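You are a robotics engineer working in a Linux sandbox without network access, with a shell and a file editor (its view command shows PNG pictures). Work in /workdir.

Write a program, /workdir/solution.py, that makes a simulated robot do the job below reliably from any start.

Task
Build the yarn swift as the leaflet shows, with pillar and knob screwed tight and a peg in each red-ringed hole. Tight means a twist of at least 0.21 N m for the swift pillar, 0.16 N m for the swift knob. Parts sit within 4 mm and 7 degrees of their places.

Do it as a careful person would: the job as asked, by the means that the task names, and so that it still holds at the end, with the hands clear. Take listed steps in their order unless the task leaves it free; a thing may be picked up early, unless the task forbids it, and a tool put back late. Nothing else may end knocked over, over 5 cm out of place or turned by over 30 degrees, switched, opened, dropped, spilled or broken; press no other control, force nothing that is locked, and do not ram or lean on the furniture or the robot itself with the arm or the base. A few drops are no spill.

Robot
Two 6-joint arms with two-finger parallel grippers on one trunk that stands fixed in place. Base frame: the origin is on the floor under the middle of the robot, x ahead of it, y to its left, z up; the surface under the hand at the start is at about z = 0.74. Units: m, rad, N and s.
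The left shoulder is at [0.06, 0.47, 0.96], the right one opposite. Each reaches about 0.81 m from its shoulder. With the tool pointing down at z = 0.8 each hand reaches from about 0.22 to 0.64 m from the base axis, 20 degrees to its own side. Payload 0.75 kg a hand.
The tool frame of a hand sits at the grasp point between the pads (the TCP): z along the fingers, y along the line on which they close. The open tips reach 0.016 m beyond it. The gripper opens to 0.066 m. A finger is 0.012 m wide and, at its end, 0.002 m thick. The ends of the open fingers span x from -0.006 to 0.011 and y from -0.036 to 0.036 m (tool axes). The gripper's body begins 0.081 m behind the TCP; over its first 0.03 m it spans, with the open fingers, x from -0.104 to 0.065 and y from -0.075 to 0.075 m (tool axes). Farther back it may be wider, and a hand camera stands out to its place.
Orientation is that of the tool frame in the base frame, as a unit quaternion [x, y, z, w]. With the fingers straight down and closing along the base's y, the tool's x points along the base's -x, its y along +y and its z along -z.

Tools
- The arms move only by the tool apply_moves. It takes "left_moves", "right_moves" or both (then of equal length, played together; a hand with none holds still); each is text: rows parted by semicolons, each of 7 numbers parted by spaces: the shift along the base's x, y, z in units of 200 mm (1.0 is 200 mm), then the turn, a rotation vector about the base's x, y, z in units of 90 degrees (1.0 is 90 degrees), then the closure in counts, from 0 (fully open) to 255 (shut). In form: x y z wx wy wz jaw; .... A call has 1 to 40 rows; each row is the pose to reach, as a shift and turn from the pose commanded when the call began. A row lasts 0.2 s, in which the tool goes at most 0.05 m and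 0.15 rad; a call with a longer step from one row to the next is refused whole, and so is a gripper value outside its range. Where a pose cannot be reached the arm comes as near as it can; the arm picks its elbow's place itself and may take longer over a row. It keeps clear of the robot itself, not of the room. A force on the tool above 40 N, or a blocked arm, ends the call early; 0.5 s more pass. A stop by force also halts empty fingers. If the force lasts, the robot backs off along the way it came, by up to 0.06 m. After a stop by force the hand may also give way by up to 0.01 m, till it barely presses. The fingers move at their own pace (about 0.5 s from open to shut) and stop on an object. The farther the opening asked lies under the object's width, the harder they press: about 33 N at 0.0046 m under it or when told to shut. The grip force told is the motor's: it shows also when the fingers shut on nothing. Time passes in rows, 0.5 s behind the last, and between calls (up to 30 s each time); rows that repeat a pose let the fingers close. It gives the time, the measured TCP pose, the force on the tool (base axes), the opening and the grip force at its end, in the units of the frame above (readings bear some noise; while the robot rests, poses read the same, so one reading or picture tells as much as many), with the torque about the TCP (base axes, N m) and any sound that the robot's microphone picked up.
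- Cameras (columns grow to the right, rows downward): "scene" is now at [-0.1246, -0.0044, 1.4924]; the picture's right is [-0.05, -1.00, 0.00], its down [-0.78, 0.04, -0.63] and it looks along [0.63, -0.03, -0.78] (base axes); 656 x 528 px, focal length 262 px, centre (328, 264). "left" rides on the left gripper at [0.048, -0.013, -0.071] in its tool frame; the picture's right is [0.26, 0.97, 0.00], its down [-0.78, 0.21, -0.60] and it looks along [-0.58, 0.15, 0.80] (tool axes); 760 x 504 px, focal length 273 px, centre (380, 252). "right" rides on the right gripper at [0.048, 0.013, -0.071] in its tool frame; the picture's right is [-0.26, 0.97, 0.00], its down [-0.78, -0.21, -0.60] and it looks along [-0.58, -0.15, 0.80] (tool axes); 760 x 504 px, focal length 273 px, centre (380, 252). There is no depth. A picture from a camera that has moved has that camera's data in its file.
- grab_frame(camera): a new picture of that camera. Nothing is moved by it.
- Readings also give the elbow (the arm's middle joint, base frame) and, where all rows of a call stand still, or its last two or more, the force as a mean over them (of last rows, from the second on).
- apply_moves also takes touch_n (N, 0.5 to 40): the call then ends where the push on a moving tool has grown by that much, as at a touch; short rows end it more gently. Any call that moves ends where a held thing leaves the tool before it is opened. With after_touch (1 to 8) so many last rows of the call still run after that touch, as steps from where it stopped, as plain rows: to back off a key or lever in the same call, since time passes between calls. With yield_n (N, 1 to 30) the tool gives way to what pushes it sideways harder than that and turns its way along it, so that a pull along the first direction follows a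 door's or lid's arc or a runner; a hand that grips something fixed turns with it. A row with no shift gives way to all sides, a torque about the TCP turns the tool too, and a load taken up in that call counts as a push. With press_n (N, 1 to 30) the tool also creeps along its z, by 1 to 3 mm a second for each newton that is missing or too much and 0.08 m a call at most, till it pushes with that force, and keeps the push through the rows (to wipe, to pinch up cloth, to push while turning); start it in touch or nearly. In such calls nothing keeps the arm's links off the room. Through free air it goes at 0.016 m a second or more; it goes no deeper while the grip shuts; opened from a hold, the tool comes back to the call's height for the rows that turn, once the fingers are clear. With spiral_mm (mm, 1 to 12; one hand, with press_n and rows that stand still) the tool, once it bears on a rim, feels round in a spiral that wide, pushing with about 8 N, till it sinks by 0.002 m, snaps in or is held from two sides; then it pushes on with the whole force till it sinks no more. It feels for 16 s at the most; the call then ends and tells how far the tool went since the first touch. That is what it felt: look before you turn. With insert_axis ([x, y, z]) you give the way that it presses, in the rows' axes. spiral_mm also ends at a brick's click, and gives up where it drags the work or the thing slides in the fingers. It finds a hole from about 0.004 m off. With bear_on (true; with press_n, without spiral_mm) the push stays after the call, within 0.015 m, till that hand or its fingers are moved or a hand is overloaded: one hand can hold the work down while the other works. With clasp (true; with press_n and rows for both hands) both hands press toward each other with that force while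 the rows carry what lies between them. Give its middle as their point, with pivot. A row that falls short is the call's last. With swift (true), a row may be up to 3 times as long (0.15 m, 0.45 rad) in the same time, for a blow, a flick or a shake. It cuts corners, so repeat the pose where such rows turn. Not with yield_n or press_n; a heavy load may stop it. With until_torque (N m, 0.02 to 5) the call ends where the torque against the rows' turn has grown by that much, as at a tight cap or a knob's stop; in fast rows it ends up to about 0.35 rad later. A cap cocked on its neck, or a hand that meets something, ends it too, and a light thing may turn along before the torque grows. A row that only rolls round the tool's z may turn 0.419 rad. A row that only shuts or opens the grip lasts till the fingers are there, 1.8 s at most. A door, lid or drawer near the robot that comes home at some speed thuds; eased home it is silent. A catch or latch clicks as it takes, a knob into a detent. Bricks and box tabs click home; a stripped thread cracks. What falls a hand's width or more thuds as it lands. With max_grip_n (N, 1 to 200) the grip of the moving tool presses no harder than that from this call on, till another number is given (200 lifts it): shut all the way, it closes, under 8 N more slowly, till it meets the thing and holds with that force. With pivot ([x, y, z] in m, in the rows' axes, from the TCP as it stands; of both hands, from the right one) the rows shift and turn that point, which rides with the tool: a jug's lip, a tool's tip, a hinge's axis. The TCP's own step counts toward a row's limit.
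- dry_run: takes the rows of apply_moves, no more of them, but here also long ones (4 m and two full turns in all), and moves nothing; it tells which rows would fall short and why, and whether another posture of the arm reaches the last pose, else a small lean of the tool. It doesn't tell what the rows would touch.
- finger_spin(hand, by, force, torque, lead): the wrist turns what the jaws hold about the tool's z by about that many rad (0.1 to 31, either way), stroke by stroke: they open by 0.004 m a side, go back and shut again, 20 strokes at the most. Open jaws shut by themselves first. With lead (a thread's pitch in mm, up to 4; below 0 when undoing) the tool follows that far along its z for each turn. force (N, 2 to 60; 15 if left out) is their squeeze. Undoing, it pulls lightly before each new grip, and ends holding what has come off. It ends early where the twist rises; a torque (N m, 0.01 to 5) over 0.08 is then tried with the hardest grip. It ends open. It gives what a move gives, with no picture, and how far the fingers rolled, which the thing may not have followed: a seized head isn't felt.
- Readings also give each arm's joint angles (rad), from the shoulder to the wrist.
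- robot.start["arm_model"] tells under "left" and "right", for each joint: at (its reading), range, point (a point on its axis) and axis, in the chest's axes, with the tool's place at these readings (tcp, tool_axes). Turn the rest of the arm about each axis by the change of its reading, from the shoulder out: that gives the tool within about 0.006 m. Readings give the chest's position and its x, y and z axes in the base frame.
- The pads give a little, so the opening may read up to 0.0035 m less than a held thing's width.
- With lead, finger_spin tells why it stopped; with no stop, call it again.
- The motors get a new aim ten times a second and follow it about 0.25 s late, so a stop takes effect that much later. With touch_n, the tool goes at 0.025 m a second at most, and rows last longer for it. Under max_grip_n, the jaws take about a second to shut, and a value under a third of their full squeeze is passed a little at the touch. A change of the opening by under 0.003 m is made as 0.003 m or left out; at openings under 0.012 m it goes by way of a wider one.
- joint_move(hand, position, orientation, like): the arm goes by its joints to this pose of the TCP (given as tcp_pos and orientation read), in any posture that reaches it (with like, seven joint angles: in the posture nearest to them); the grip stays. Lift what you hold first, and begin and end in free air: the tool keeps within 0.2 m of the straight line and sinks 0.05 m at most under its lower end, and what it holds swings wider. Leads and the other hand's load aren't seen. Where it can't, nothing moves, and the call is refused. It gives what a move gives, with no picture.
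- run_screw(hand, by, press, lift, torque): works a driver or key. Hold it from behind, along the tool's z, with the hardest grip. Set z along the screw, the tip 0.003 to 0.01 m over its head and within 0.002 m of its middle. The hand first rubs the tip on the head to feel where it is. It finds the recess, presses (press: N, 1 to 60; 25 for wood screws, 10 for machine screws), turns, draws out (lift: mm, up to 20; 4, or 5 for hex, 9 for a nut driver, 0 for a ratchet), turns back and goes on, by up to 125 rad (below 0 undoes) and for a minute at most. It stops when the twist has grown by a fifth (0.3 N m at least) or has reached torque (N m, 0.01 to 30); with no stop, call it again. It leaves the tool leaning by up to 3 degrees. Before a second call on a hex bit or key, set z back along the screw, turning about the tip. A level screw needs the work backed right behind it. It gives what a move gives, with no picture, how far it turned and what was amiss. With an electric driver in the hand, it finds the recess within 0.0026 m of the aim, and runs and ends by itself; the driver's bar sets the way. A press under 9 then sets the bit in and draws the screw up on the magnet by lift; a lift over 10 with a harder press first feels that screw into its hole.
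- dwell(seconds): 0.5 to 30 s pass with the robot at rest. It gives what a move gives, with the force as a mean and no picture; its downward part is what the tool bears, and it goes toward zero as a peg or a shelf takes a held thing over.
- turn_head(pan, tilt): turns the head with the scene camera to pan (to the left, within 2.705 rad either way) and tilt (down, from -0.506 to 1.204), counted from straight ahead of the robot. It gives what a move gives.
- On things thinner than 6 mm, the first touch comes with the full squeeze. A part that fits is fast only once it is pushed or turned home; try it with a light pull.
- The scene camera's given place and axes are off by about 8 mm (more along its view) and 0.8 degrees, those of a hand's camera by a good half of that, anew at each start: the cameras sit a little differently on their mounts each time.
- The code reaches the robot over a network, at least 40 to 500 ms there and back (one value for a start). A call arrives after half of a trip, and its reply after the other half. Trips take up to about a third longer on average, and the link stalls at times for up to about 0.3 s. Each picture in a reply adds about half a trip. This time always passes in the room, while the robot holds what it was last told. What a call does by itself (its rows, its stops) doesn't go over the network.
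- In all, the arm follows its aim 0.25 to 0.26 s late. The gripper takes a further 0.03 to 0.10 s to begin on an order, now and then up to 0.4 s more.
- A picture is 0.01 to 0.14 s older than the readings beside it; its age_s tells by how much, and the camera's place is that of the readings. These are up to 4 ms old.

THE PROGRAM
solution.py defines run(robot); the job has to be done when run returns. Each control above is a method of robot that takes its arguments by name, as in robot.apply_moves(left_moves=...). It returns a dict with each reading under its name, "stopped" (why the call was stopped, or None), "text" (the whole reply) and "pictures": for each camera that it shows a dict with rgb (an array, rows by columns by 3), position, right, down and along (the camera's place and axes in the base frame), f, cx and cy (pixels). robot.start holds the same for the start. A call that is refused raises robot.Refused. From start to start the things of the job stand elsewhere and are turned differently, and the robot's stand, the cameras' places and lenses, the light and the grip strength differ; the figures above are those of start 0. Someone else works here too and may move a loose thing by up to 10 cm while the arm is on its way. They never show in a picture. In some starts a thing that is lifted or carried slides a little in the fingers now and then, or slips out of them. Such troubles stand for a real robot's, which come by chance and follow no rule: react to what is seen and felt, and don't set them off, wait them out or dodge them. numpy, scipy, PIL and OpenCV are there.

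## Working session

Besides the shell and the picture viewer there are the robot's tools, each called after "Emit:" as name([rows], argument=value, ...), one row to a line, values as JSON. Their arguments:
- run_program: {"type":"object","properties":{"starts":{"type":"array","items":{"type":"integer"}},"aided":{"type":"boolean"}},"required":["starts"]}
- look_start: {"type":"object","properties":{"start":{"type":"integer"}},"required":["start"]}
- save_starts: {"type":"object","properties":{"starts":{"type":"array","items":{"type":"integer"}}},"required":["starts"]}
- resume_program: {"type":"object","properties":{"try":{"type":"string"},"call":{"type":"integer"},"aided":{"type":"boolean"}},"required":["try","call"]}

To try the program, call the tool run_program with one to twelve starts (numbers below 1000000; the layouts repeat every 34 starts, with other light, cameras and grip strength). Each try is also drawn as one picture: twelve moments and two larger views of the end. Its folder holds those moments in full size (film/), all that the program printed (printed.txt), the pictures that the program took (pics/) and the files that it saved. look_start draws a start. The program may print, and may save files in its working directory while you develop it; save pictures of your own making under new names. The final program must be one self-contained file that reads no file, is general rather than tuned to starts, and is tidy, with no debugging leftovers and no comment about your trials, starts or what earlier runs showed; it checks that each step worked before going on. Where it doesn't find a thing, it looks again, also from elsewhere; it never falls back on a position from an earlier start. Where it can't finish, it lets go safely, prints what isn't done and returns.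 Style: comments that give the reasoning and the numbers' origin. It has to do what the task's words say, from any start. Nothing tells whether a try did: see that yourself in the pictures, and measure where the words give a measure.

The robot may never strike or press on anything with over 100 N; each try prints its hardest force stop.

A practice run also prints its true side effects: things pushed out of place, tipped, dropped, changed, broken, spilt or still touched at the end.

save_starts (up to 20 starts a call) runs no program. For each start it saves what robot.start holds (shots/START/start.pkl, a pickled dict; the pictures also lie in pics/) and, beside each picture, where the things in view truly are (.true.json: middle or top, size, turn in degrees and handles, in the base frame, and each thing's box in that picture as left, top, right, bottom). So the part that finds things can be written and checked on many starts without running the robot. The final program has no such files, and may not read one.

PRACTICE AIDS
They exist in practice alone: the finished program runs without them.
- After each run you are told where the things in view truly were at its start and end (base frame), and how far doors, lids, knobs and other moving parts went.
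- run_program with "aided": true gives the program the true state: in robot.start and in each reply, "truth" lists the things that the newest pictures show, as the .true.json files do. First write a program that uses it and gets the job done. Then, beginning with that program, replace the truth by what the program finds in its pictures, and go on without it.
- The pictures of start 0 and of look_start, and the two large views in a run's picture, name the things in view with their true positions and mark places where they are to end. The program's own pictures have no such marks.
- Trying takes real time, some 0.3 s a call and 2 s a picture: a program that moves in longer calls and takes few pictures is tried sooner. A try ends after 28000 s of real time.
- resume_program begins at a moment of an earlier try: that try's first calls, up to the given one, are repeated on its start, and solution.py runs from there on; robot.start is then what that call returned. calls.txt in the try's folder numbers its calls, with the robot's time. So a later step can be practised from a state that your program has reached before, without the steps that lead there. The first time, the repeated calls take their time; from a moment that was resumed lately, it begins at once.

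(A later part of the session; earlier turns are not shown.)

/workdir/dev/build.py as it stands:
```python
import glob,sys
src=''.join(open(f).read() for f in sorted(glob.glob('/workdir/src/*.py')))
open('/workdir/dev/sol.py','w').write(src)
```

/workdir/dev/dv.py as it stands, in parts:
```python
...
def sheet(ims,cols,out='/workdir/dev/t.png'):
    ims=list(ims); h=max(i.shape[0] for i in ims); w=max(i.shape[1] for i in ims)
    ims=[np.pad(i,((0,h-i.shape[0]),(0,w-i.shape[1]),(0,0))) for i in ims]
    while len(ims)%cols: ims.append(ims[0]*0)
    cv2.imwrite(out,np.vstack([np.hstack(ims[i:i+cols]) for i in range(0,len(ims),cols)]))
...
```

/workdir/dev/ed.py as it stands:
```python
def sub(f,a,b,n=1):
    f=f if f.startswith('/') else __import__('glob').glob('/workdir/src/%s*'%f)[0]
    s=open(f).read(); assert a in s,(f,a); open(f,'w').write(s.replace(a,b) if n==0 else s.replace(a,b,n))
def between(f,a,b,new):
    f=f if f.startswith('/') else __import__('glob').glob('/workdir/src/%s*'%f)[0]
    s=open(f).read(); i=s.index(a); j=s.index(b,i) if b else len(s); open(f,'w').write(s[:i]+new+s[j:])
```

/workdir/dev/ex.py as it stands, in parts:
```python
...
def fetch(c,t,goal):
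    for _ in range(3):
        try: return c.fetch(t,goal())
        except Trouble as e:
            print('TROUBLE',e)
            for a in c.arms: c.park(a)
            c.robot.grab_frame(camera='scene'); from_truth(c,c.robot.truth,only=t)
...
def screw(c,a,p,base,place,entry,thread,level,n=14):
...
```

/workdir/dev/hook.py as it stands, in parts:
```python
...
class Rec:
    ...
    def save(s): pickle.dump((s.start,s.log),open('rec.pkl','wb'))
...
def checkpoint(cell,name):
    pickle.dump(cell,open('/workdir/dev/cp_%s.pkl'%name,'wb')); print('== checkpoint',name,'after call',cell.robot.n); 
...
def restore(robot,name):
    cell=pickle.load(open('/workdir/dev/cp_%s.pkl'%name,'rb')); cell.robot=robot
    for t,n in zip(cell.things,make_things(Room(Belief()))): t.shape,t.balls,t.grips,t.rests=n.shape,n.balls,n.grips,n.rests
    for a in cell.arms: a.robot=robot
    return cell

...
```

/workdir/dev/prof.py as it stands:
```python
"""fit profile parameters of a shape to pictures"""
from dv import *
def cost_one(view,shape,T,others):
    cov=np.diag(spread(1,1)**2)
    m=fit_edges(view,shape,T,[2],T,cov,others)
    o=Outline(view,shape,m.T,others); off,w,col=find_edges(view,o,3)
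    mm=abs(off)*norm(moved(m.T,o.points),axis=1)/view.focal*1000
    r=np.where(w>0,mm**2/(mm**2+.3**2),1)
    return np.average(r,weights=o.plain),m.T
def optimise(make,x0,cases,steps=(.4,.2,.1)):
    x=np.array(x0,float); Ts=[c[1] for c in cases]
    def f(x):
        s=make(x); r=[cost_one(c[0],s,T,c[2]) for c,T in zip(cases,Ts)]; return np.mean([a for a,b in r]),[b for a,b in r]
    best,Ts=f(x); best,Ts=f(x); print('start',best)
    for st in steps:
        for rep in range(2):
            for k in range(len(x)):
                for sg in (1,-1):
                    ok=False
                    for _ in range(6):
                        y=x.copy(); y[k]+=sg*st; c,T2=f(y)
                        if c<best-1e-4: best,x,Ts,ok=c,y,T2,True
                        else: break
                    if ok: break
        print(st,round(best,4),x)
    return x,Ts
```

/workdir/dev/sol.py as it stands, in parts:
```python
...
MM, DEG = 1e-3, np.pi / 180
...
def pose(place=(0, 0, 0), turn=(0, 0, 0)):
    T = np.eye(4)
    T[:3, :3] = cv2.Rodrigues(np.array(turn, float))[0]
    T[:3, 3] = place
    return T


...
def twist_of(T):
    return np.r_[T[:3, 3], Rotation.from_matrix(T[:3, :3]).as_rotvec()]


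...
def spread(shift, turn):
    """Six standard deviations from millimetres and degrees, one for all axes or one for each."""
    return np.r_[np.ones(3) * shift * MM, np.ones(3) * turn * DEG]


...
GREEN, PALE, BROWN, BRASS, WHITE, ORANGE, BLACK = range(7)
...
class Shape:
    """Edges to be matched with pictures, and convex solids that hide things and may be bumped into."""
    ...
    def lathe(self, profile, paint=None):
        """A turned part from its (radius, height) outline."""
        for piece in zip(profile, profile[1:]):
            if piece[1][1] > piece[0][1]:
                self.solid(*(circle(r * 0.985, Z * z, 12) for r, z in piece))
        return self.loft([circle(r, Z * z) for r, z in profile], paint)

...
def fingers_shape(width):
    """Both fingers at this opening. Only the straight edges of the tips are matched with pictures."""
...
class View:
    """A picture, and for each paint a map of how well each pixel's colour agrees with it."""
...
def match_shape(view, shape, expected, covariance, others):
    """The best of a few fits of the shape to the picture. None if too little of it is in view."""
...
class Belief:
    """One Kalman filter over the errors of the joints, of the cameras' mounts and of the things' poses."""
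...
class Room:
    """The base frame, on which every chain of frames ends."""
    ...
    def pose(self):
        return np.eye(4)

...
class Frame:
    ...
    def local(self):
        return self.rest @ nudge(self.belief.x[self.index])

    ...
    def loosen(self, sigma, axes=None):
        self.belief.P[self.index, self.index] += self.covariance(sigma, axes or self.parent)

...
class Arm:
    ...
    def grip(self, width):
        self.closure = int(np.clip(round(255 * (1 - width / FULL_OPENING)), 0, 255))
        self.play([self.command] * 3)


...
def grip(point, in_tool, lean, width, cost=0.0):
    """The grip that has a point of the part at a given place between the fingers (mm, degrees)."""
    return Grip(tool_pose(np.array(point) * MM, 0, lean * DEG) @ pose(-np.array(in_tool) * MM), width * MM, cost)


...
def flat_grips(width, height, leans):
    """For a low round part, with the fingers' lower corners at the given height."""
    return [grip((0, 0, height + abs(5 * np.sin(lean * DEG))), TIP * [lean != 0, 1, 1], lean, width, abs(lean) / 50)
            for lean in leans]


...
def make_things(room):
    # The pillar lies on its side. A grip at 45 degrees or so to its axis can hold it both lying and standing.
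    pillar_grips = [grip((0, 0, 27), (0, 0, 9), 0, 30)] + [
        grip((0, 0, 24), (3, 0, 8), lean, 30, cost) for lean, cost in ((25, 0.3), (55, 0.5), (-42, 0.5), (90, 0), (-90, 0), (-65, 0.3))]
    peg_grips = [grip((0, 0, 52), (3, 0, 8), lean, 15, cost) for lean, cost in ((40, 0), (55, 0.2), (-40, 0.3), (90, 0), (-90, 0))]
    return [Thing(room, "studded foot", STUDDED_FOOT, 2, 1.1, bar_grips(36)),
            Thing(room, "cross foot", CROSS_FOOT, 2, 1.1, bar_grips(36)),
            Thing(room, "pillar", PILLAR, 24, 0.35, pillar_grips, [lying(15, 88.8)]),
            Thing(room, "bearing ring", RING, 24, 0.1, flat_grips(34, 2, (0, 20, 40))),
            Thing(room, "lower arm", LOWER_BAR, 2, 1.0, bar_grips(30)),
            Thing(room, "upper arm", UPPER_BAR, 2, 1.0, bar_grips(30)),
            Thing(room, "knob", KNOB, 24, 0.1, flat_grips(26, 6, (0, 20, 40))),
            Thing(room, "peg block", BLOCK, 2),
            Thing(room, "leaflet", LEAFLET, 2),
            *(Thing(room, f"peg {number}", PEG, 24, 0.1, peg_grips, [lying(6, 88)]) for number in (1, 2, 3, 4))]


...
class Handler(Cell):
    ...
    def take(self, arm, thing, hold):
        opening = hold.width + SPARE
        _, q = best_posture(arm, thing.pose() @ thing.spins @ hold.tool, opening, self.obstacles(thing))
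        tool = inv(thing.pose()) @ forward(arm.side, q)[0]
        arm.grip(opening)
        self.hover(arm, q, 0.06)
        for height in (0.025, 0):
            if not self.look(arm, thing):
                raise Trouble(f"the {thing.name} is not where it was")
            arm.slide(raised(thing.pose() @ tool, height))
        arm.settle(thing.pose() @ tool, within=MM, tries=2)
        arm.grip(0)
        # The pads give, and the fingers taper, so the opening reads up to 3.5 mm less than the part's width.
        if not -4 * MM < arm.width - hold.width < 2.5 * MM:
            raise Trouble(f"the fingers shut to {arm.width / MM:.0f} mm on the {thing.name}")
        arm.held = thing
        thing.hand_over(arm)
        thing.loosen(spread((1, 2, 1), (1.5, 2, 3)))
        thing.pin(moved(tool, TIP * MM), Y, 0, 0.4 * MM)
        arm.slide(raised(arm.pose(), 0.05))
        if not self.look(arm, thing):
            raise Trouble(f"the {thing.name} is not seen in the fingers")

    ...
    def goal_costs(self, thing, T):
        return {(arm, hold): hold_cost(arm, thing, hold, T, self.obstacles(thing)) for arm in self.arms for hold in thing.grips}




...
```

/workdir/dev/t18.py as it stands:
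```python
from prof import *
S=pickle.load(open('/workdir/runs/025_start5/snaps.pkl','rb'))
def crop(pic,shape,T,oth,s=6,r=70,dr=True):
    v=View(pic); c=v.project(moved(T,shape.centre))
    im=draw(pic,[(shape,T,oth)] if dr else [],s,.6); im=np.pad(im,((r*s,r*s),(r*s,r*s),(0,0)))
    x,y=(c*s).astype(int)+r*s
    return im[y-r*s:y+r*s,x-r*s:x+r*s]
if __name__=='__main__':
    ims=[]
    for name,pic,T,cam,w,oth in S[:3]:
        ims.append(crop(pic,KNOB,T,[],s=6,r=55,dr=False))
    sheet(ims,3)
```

View /workdir/dev/t.png

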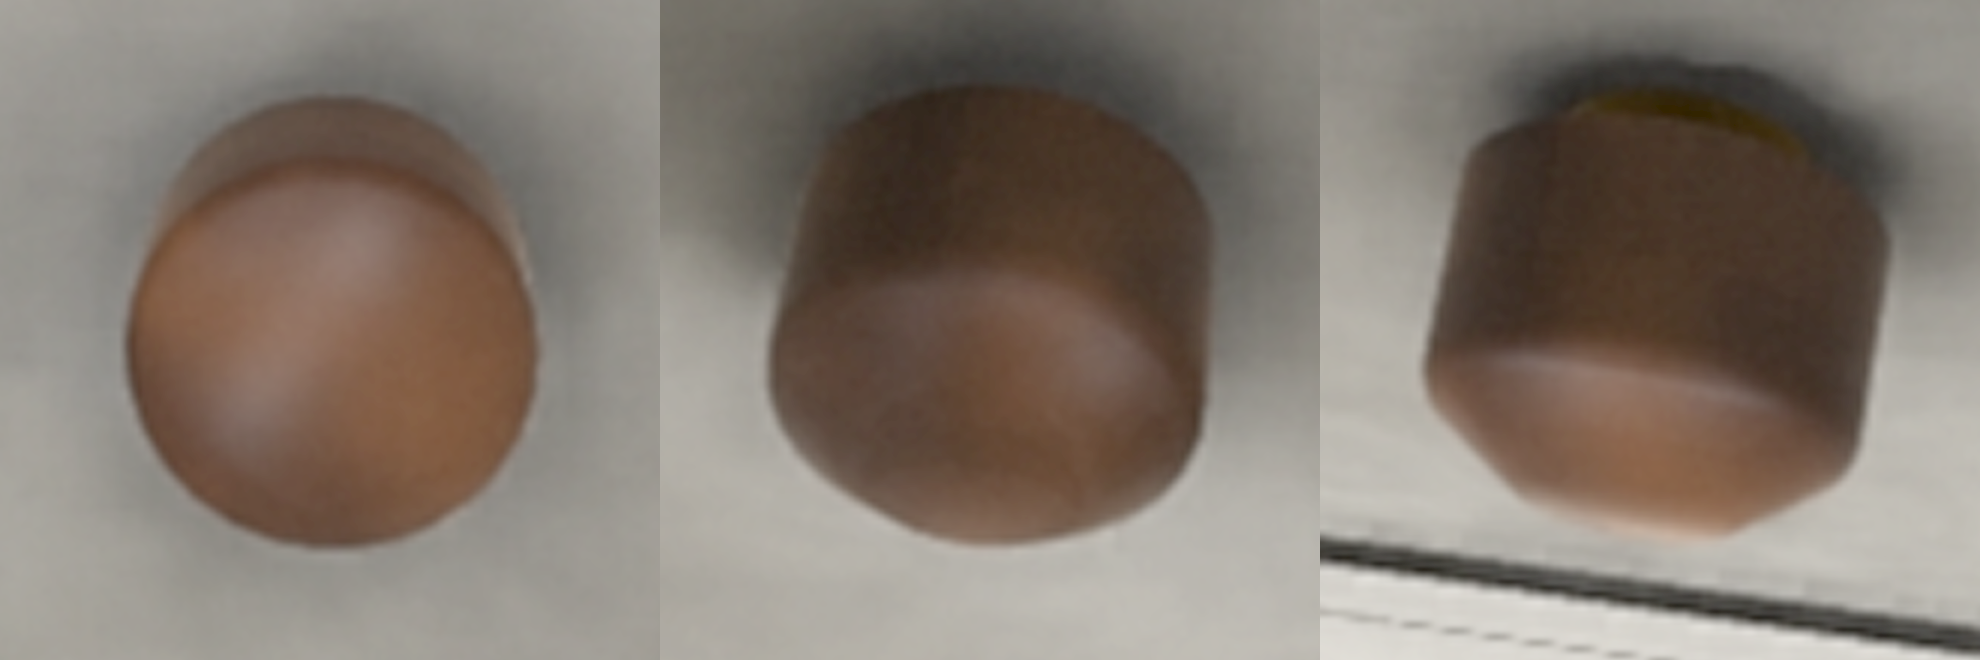

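```bash
cd /workdir/dev; export OMP_NUM_THREADS=1; cat > t19.py <<'E'
from t18 import *
def make(x): return Shape(BROWN).lathe([(x[0],0),(x[0],x[1])],BRASS).lathe([(14,x[1]),(14,x[2]),(x[3],x[4])])
x0=[9,4,19,7,24]
cases=[]
for name,pic,T,cam,w,oth in S[:3]:
    v=View(pic); F=(fingers_shape(w),cam,.7e-3)
    m=match_shape(v,make(x0),T,np.diag(spread(3,3)**2),[F]); print(m.support,m.colour); cases.append((v,m.T,[F]))
x,Ts=optimise(make,x0,cases,(.8,.4,.2,.1))
sheet([crop(s[1],make(x),T,c[2],s=6,r=55) for s,T,c in zip(S,Ts,cases)],3)
for s,T in zip(S,Ts): print(twist_of(inv(s[2])@T)*1000)
E
python3 t19.py; cp t.png t2.png; cat > t20.py <<'E'
from t18 import *
ims=[]
for name,pic,T,cam,w,oth in [S[k] for k in (4,5,9,10)]:
    ims.append(crop(pic,PEG,T,[],s=3,r=160,dr=False)[:,100*3:-100*3])
sheet(ims,4)
E
python3 t20.py
```

```text
0.9079456487260126 0.9381515590376214
0.9720292669868874 0.9162165636520133
0.7360189252544822 0.7630660104802589
start 0.2131643672861239
0.8 0.2132 [ 9.  4. 19.  7. 24.]
0.4 0.2001 [ 9.   4.  18.6  7.4 24. ]
0.2 0.2001 [ 9.   4.  18.6  7.4 24. ]
0.1 0.2001 [ 9.   4.  18.6  7.4 24. ]
[ 0.31  0.86 -2.27 18.73  3.09  9.53]
[ -1.53   1.73  -1.75  -2.15  -1.34 -11.83]
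[ -0.64   1.12  -0.92 -48.26 -21.44 -18.57]
```

View /workdir/dev/t2.png

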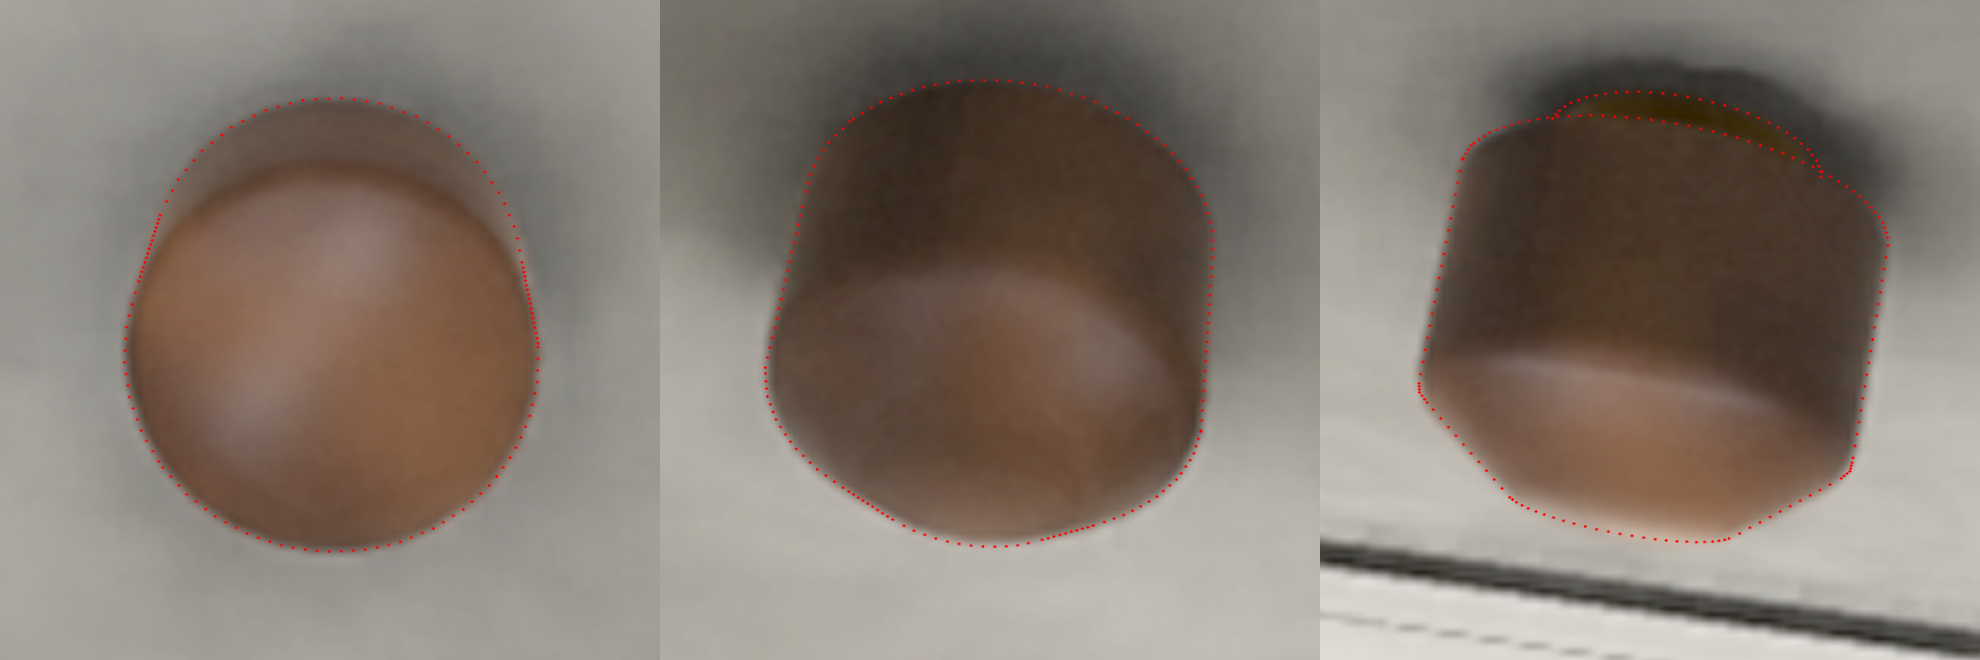

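View /workdir/dev/t.png

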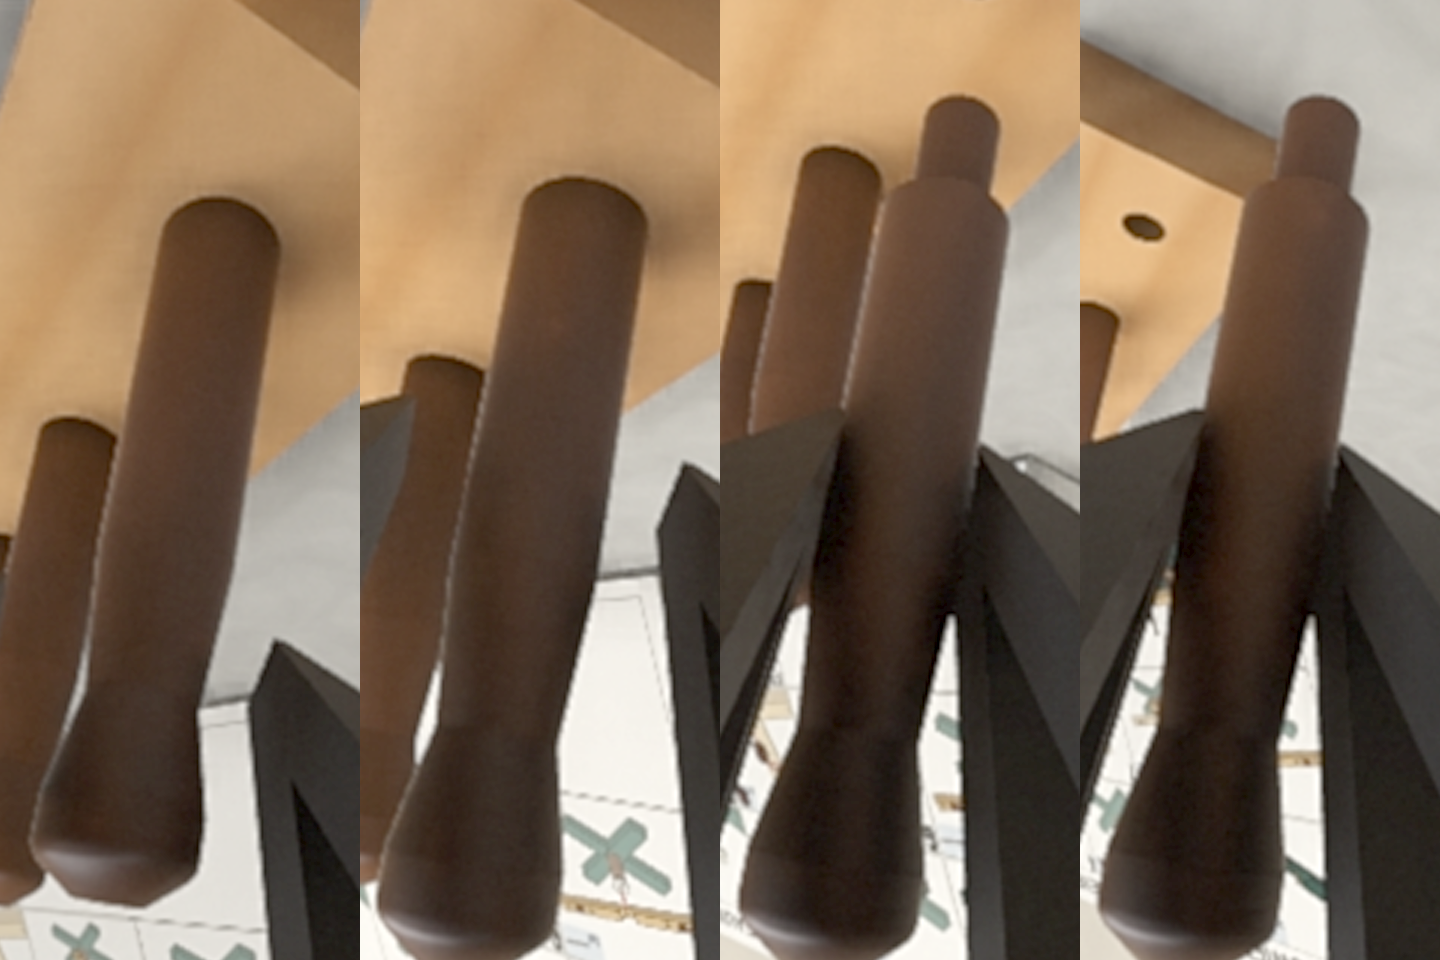

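```bash
cd /workdir/dev; export OMP_NUM_THREADS=1; cat > t21.py <<'E'
from t18 import *
def make(x): return Shape(BROWN).lathe([(x[0]-1,0),(x[0],1.2),(x[0],16),(x[1],16),(x[1],x[2]),(x[3],x[4]),(x[5],x[6]),(x[5],x[7]),(x[8],x[9])])
x0=[4.8,8,68,6,82,8.5,92,96,4,99]
cases=[]; use=[S[k] for k in (3,4,5,9,10)]
shapes={t.name:t.shape for t in make_things(Room(Belief()))}
for name,pic,T,cam,w,oth in use:
    v=View(pic); O=[(fingers_shape(w),cam,.7e-3)]+[(shapes[n],To,1e-3) for n,To in oth if 'peg' in n]
    m=match_shape(v,make(x0),T,np.diag(spread(3,3)**2),O); print(m.support,m.colour); cases.append((v,m.T,O))
x,Ts=optimise(make,x0,cases,(1.6,.8,.4,.2,.1))
sheet([crop(s[1],make(x),T,c[2],s=3,r=170)[:,110*3:-110*3] for s,T,c in zip(use,Ts,cases)],5)
for s,T in zip(use,Ts): print(twist_of(inv(s[2])@T)*1000)
E
python3 t21.py
```

```text
0.6516552416053971 0.9620318112348637
0.7080404590813181 0.9605368800083323
0.7369250536859132 0.8153012247177596
0.5861805348942806 0.7728701950657035
0.6549990584534664 0.8079766205443053
start 0.3557368897925461
1.6 0.2872 [ 4.8  8.  63.2  6.  78.8  8.5 92.  96.   5.6 99. ]
0.8 0.2784 [ 4.8  8.  64.   6.  78.8  8.5 92.  96.   5.6 99. ]
0.4 0.2487 [ 4.8  8.  63.6  6.4 79.2  8.9 92.  95.6  6.  99.4]
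0.2 0.2224 [ 4.8  8.  63.2  6.4 78.6  8.9 91.4 96.   6.  99. ]
0.1 0.2224 [ 4.8  8.  63.2  6.4 78.6  8.9 91.4 96.   6.  99. ]
[  4.25   1.4   -0.15  22.15 -59.31   7.44]
[  2.44   0.35  -2.62  -7.85  -1.4  -39.02]
[  3.09   0.72  -1.74  -0.57 -13.99 -49.15]
[  2.97   0.79  -1.15   9.71 -29.99 -30.87]
[  3.7    1.18  -1.9   10.01 -26.39 -36.07]
```

View /workdir/dev/t.png

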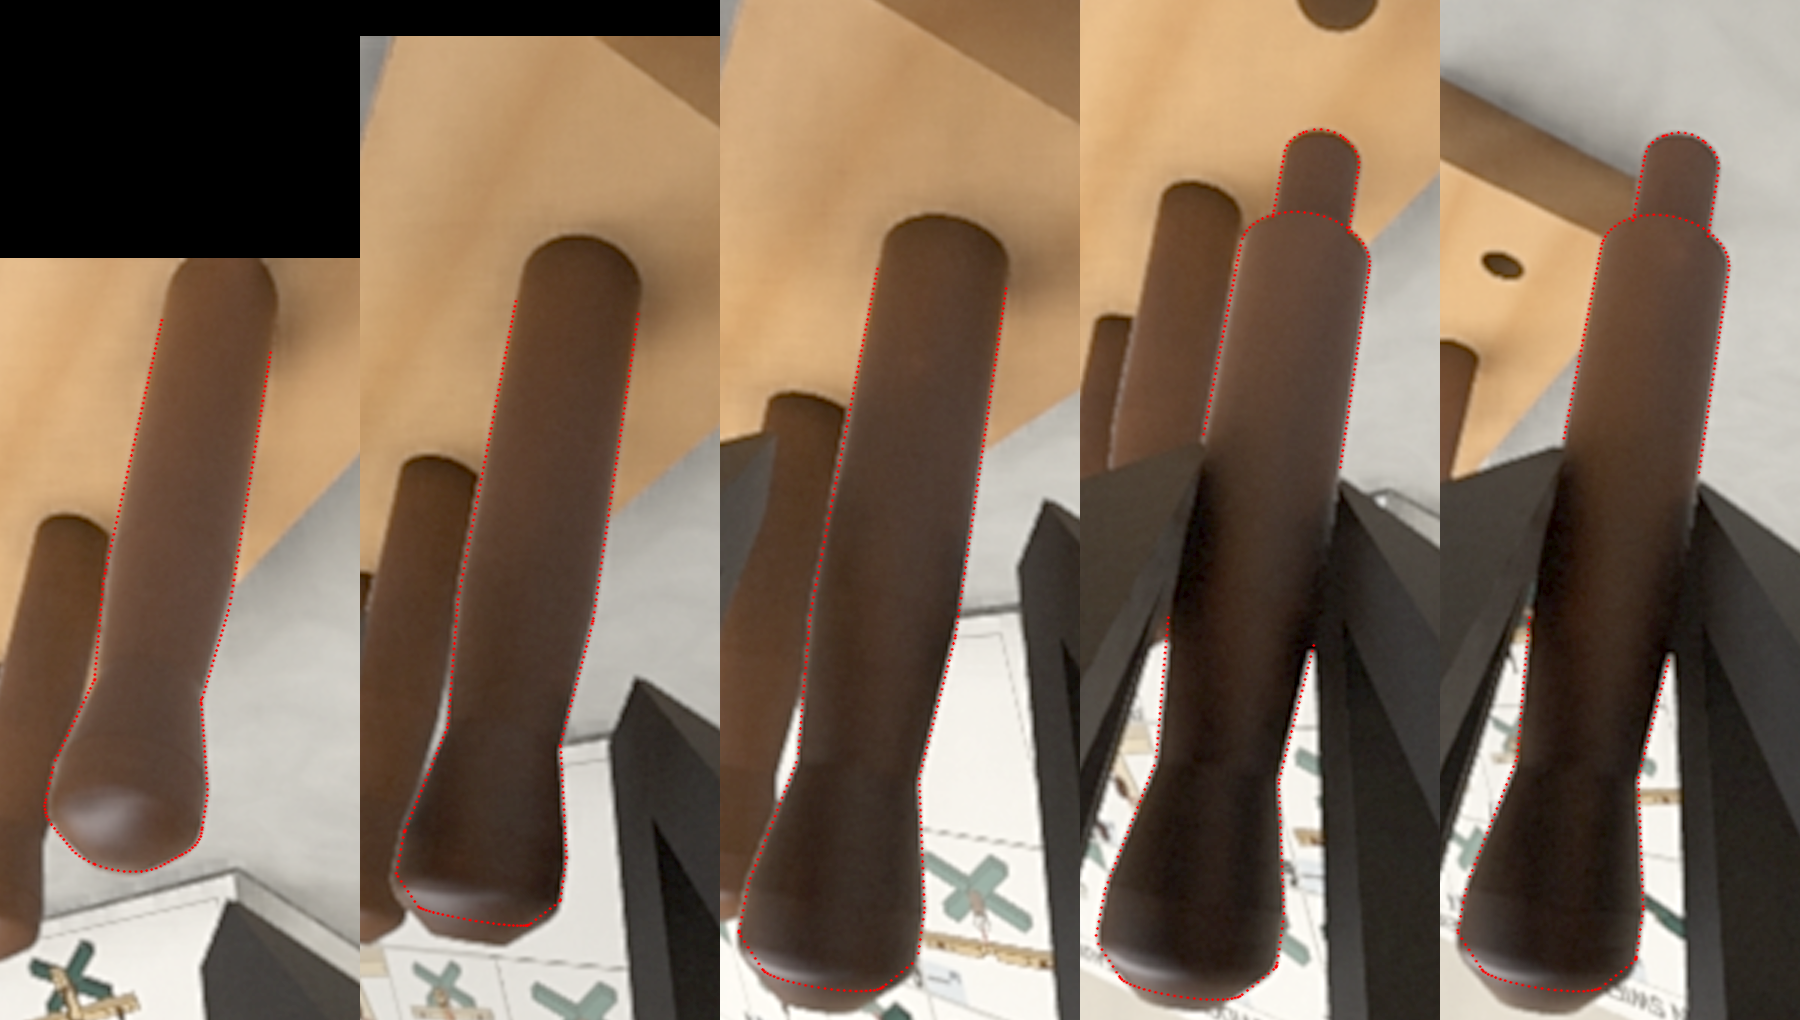

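```bash
cd /workdir/dev; export OMP_NUM_THREADS=1; cat > t21.py <<'E'
from t18 import *
def make(x): return Shape(BROWN).lathe([(x[0]-1,0),(x[0],1.2),(x[0],x[10]),(x[1],x[10]),(x[1],x[2]),(x[3],x[4]),(x[5],x[6]),(x[5],x[7]),(x[8],x[9])])
x0=[4.8,8,62,6.4,77,9,90,94,4,99,16]
cases=[]; use=[S[k] for k in (3,4,5,9,10)]
shapes={t.name:t.shape for t in make_things(Room(Belief()))}
for name,pic,T,cam,w,oth in use:
    v=View(pic); O=[(fingers_shape(w),cam,.7e-3)]+[(shapes[n],To,0) for n,To in oth if 'peg' in n]
    m=match_shape(v,make(x0),T,np.diag(spread(3,3)**2),O); print(m.support,m.colour); cases.append((v,m.T,O))
x,Ts=optimise(make,x0,cases,(.8,.4,.2,.1))
sheet([crop(s[1],make(x),T,c[2],s=3,r=170)[:,110*3:-110*3] for s,T,c in zip(use,Ts,cases)],5)
for s,T in zip(use,Ts): print(twist_of(inv(s[2])@T)*1000)
E
python3 t21.py
```

```text
0.7770310131096869 0.9549310727936684
0.8481275419625838 0.8226901640415056
0.7938604323716986 0.6806436590859302
0.809544694530811 0.7221578246408454
0.8096518519589986 0.7513699921339788
start 0.2538123061493698
0.8 0.185 [ 4.8  8.  60.4  6.4 76.2  9.  89.2 94.8  4.  99.  15.2]
0.4 0.1843 [ 4.8  8.  60.4  6.4 76.2  9.  89.6 94.8  4.  99.  15.2]
0.2 0.1784 [ 4.8  8.  60.4  6.4 76.4  9.  89.6 94.8  4.2 99.  15.2]
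0.1 0.1668 [ 4.8  7.9 60.7  6.4 76.4  9.  89.6 94.8  4.2 99.  15.2]
[  2.06   0.48   0.49   7.5  -24.06   7.43]
[  1.31  -0.02   0.06  -7.93   2.84 -29.81]
[  0.23  -0.38   0.6  -12.32  15.65 -19.5 ]
[  1.16   0.2    0.5   -1.26   0.66 -34.18]
[  1.24   0.34   0.49   0.55  -0.38 -44.15]
```

View /workdir/dev/t.png

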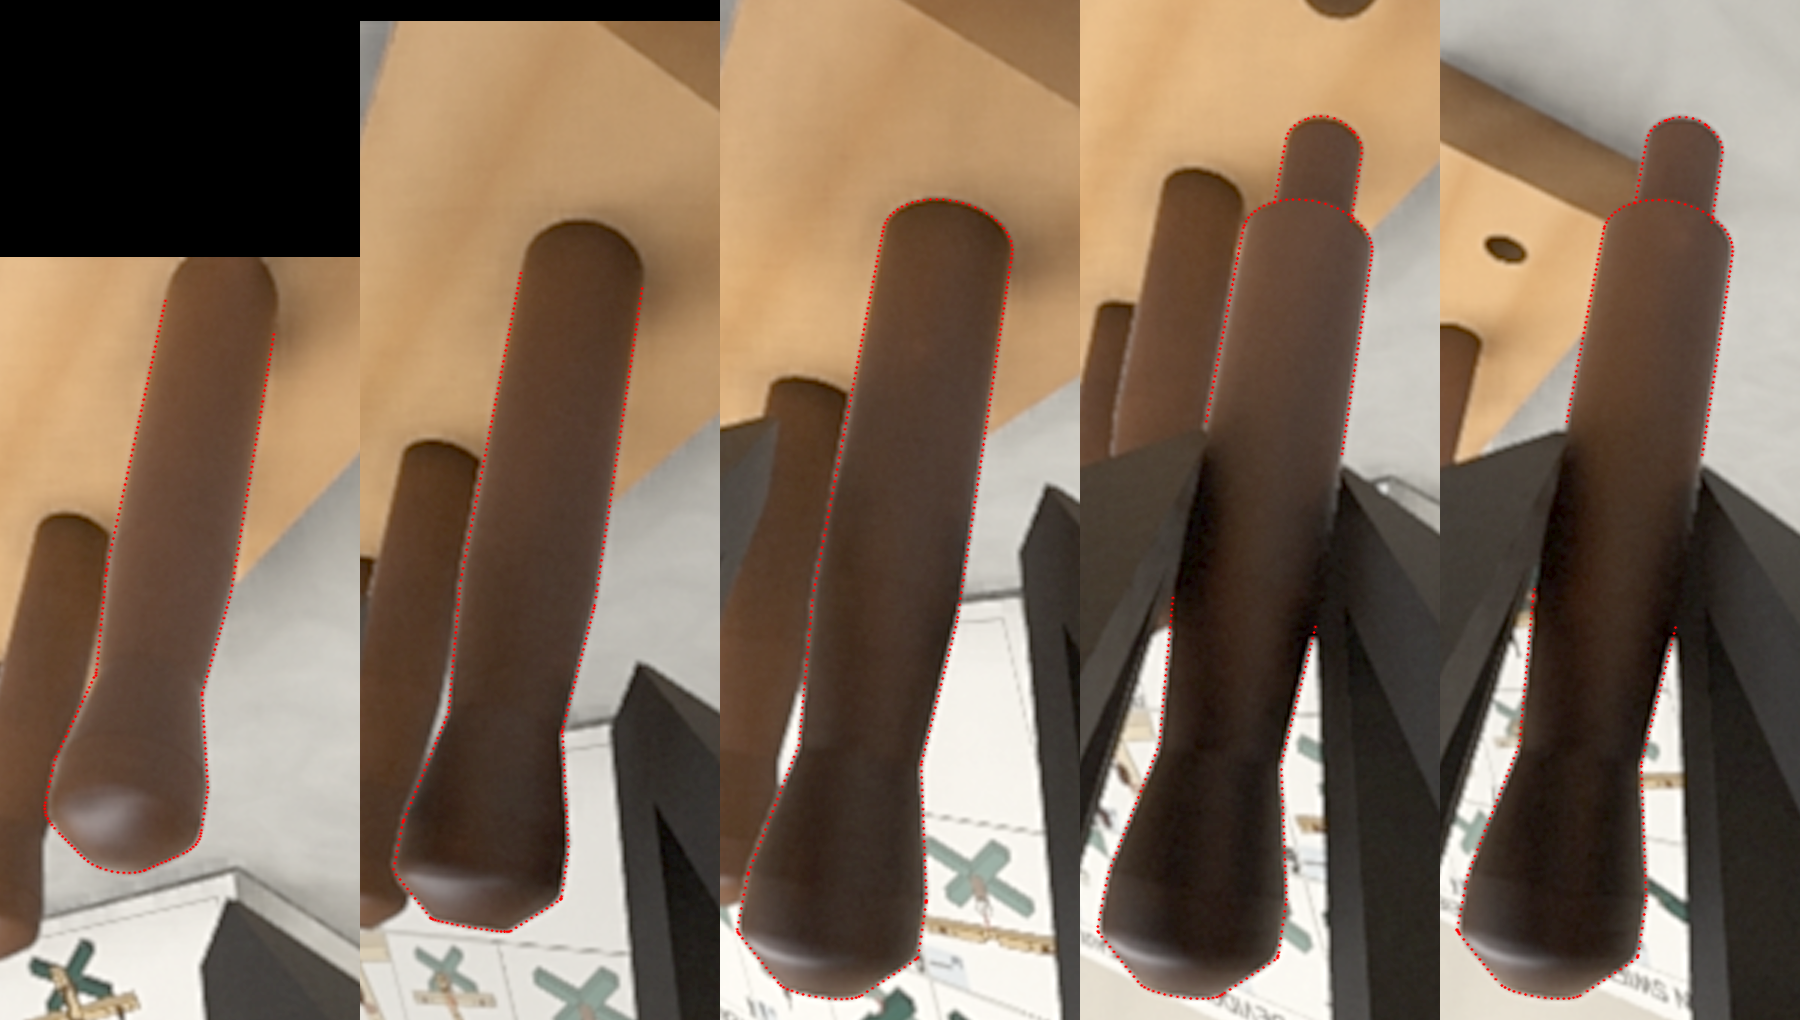

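```bash
cd /workdir/dev; export OMP_NUM_THREADS=1; python3 - <<'E'
from ed import *
between('20','KNOB = ','BLOCK = ','''KNOB = Shape(BROWN).lathe([(8.5, 0), (8.5, 4)], BRASS).lathe([(14, 4), (14, 18.6), (7.4, 24)])
PEG = Shape(BROWN).lathe([(3.8, 0), (4.8, 1.2), (4.8, 15.6), (8, 15.6), (8, 61), (6.4, 76.5), (9, 89.6), (9, 94.8), (4.2, 99)])
''')
sub('45','flat_grips(26, 6,','flat_grips(28, 5,')
sub('45','grip((0, 0, 52), (3, 0, 8), lean, 15, cost)','grip((0, 0, 48), (3, 0, 8), lean, 16, cost)')
sub('70','-4 * MM < arm.width','-5 * MM < arm.width')
E
python3 build.py; cat > ../solution.py <<'E'
import sys; sys.path.insert(0,'/workdir/dev')
from ex import *
def run(robot):
    robot=Rec(robot); robot.n=372
    try: go(robot)
    finally: robot.save()
def go(robot):
    c=restore(robot,'j')
    k=c.knob; k.loosen(spread((2,2,0),0)); place=pose(Z*.078)
    for p in c.pegs: p.loosen(spread((1,1,0),(1,1,0)))
    a=fetch(c,k,lambda:c.goal_costs(k,c.pillar.pose()@place))
    print(k.local()); checkpoint(c,'k')
    screw(c,a,k,c.pillar,place,.012,.005,.0195,n=10)
    checkpoint(c,'l')
E
```

```text
(no output)
```

Emit:
resume_program(try="024_start5", call=372, aided=true)

```text
start 5: the program ran to its end; ended at 820 s after 231 calls; force stops 0; side effects: none; picture: runs/026_start5/film.png
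truly, at the start (base frame, m): studded swift foot middle [0.387, -0.013, 0.757], turned 89.0 degrees; cross foot middle [0.462, -0.479, 0.751], turned 20.0 degrees; bearing ring middle [0.302, 0.141, 0.744], turned 3.0 degrees; swift arm middle [0.434, -0.327, 0.749], turned 2.0 degrees; swift arm middle [0.472, -0.384, 0.749], turned 0.0 degrees; yarn peg middle [0.4, 0.383, 0.793], turned -68.0 degrees; yarn peg middle [0.419, 0.336, 0.793], turned -68.0 degrees; yarn peg middle [0.437, 0.29, 0.793], turned -68.0 degrees; yarn peg middle [0.456, 0.243, 0.793], turned -68.0 degrees; swift pillar middle [0.306, 0.346, 0.756], turned -113.0 degrees; swift knob middle [0.454, 0.146, 0.752], turned -117.0 degrees; peg block middle [0.428, 0.313, 0.75], turned -68.0 degrees; leaflet middle [0.692, 0.068, 0.873], turned -84.0 degrees
truly, at the end (base frame, m): studded swift foot middle [0.375, 0.008, 0.757], turned 82.0 degrees; cross foot middle [0.375, 0.008, 0.751], turned 172.0 degrees; swift arm middle [0.376, 0.008, 0.83], turned -54.0 degrees; swift arm middle [0.375, 0.008, 0.83], turned 36.0 degrees; yarn peg middle [0.4, 0.383, 0.793], turned -68.0 degrees; yarn peg middle [0.419, 0.336, 0.793], turned -68.0 degrees; yarn peg middle [0.437, 0.29, 0.793], turned -68.0 degrees; yarn peg middle [0.456, 0.243, 0.793], turned -68.0 degrees; swift pillar middle [0.375, 0.008, 0.807], turned -122.0 degrees; swift knob middle [0.375, 0.008, 0.852], turned 17.0 degrees; leaflet middle [0.692, 0.068, 0.873], turned -84.0 degrees; peg block middle [0.428, 0.313, 0.75], turned -68.0 degrees
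[374.    9.3 856.7] miss None lead [ -1.   6.   3.  -1.   6. -15.] F [-2.8, 0.7, 9.5] T [-0.01, -0.11, 0.25] w 0.0252
   truth studded swift foot [0.375, 0.008, 0.757] 82.0 0 [0.74, 0.774]
   truth swift knob [0.375, 0.008, 0.852] 31.0 0 [0.84, 0.864]
  tight 0.26 0.21 l #568 t=783 tcp [374.    9.4 856.7] miss None lead [  0.   5.   5.  -3.   4. -16.] F [-1.5, 1.2, 9.5] T [0.0, -0.11, 0.26] w 0.0252
   truth studded swift foot [0.375, 0.008, 0.757] 82.0 0 [0.74, 0.774]
   truth swift knob [0.375, 0.008, 0.852] 29.0 0 [0.84, 0.864]
  tight 0.29 0.24 l #573 t=788 tcp [374.    9.4 856.6] miss None lead [  0.   5.   4.  -3.   4. -12.] F [-1.3, 1.4, 9.3] T [0.0, -0.05, 0.29] w 0.0252
   truth studded swift foot [0.375, 0.008, 0.757] 82.0 0 [0.74, 0.774]
   truth swift knob [0.375, 0.008, 0.852] 27.0 0 [0.84, 0.864]
  tight 0.35 0.32 l #578 t=794 tcp [374.2   9.4 856.3] miss None lead [  0.   4.   5.  -3.   4. -21.] F [1.6, -3.0, 13.0] T [0.08, 0.06, 0.35] w 0.0252
   truth studded swift foot [0.375, 0.008, 0.757] 82.0 0 [0.74, 0.774]
   truth swift knob [0.375, 0.008, 0.852] 26.0 0 [0.84, 0.864]
  tight 0.31 0.31 l #583 t=799 tcp [374.2   9.6 856.3] miss None lead [  0.   5.   3.  -1.   6. -16.] F [-1.1, 1.8, 10.3] T [-0.03, -0.11, 0.31] w 0.0252
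   truth studded swift foot [0.375, 0.008, 0.757] 82.0 0 [0.74, 0.774]
   truth swift knob [0.375, 0.008, 0.852] 23.0 0 [0.84, 0.864]
  tight 0.36 0.29 l #588 t=804 tcp [374.1   9.7 856.4] miss None lead [  1.   5.   3.  -3.   5. -14.] F [-1.3, 1.2, 9.6] T [-0.02, -0.1, 0.36] w 0.0252
   truth studded swift foot [0.375, 0.008, 0.757] 82.0 0 [0.74, 0.774]
   truth swift knob [0.375, 0.008, 0.852] 21.0 0 [0.84, 0.864]
  tight 0.37 0.34 l #593 t=809 tcp [374.3   9.7 856. ] miss None lead [  1.   5.   3.  -3.   6. -21.] F [1.8, -3.1, 12.9] T [0.02, 0.08, 0.37] w 0.0252
   truth studded swift foot [0.375, 0.008, 0.757] 82.0 0 [0.74, 0.774]
   truth swift knob [0.375, 0.008, 0.852] 19.0 0 [0.84, 0.864]
  tight 0.31 0.32 l #598 t=814 tcp [374.3   9.8 856. ] miss None lead [  0.   5.   1.  -1.   7. -15.] F [-1.6, 2.5, 9.4] T [-0.03, -0.09, 0.31] w 0.0252
   truth studded swift foot [0.375, 0.008, 0.757] 82.0 0 [0.74, 0.774]
   truth swift knob [0.375, 0.008, 0.852] 17.0 0 [0.84, 0.864]
   look 603 l **upper 90/0/89 z1.2 d1.9 | lower 94/84/85 z1.3 d1.9 | **foot 94/93/87 z6.6 d0.4 | **cross 50/44/96 z3.8 d0.3 | knob 86/78/85 z1.6 d1.1
knob at [375.2   9.7 838.3] yaw 81.1 tilt 0.2 75.93505110018317
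== checkpoint l after call 603
```

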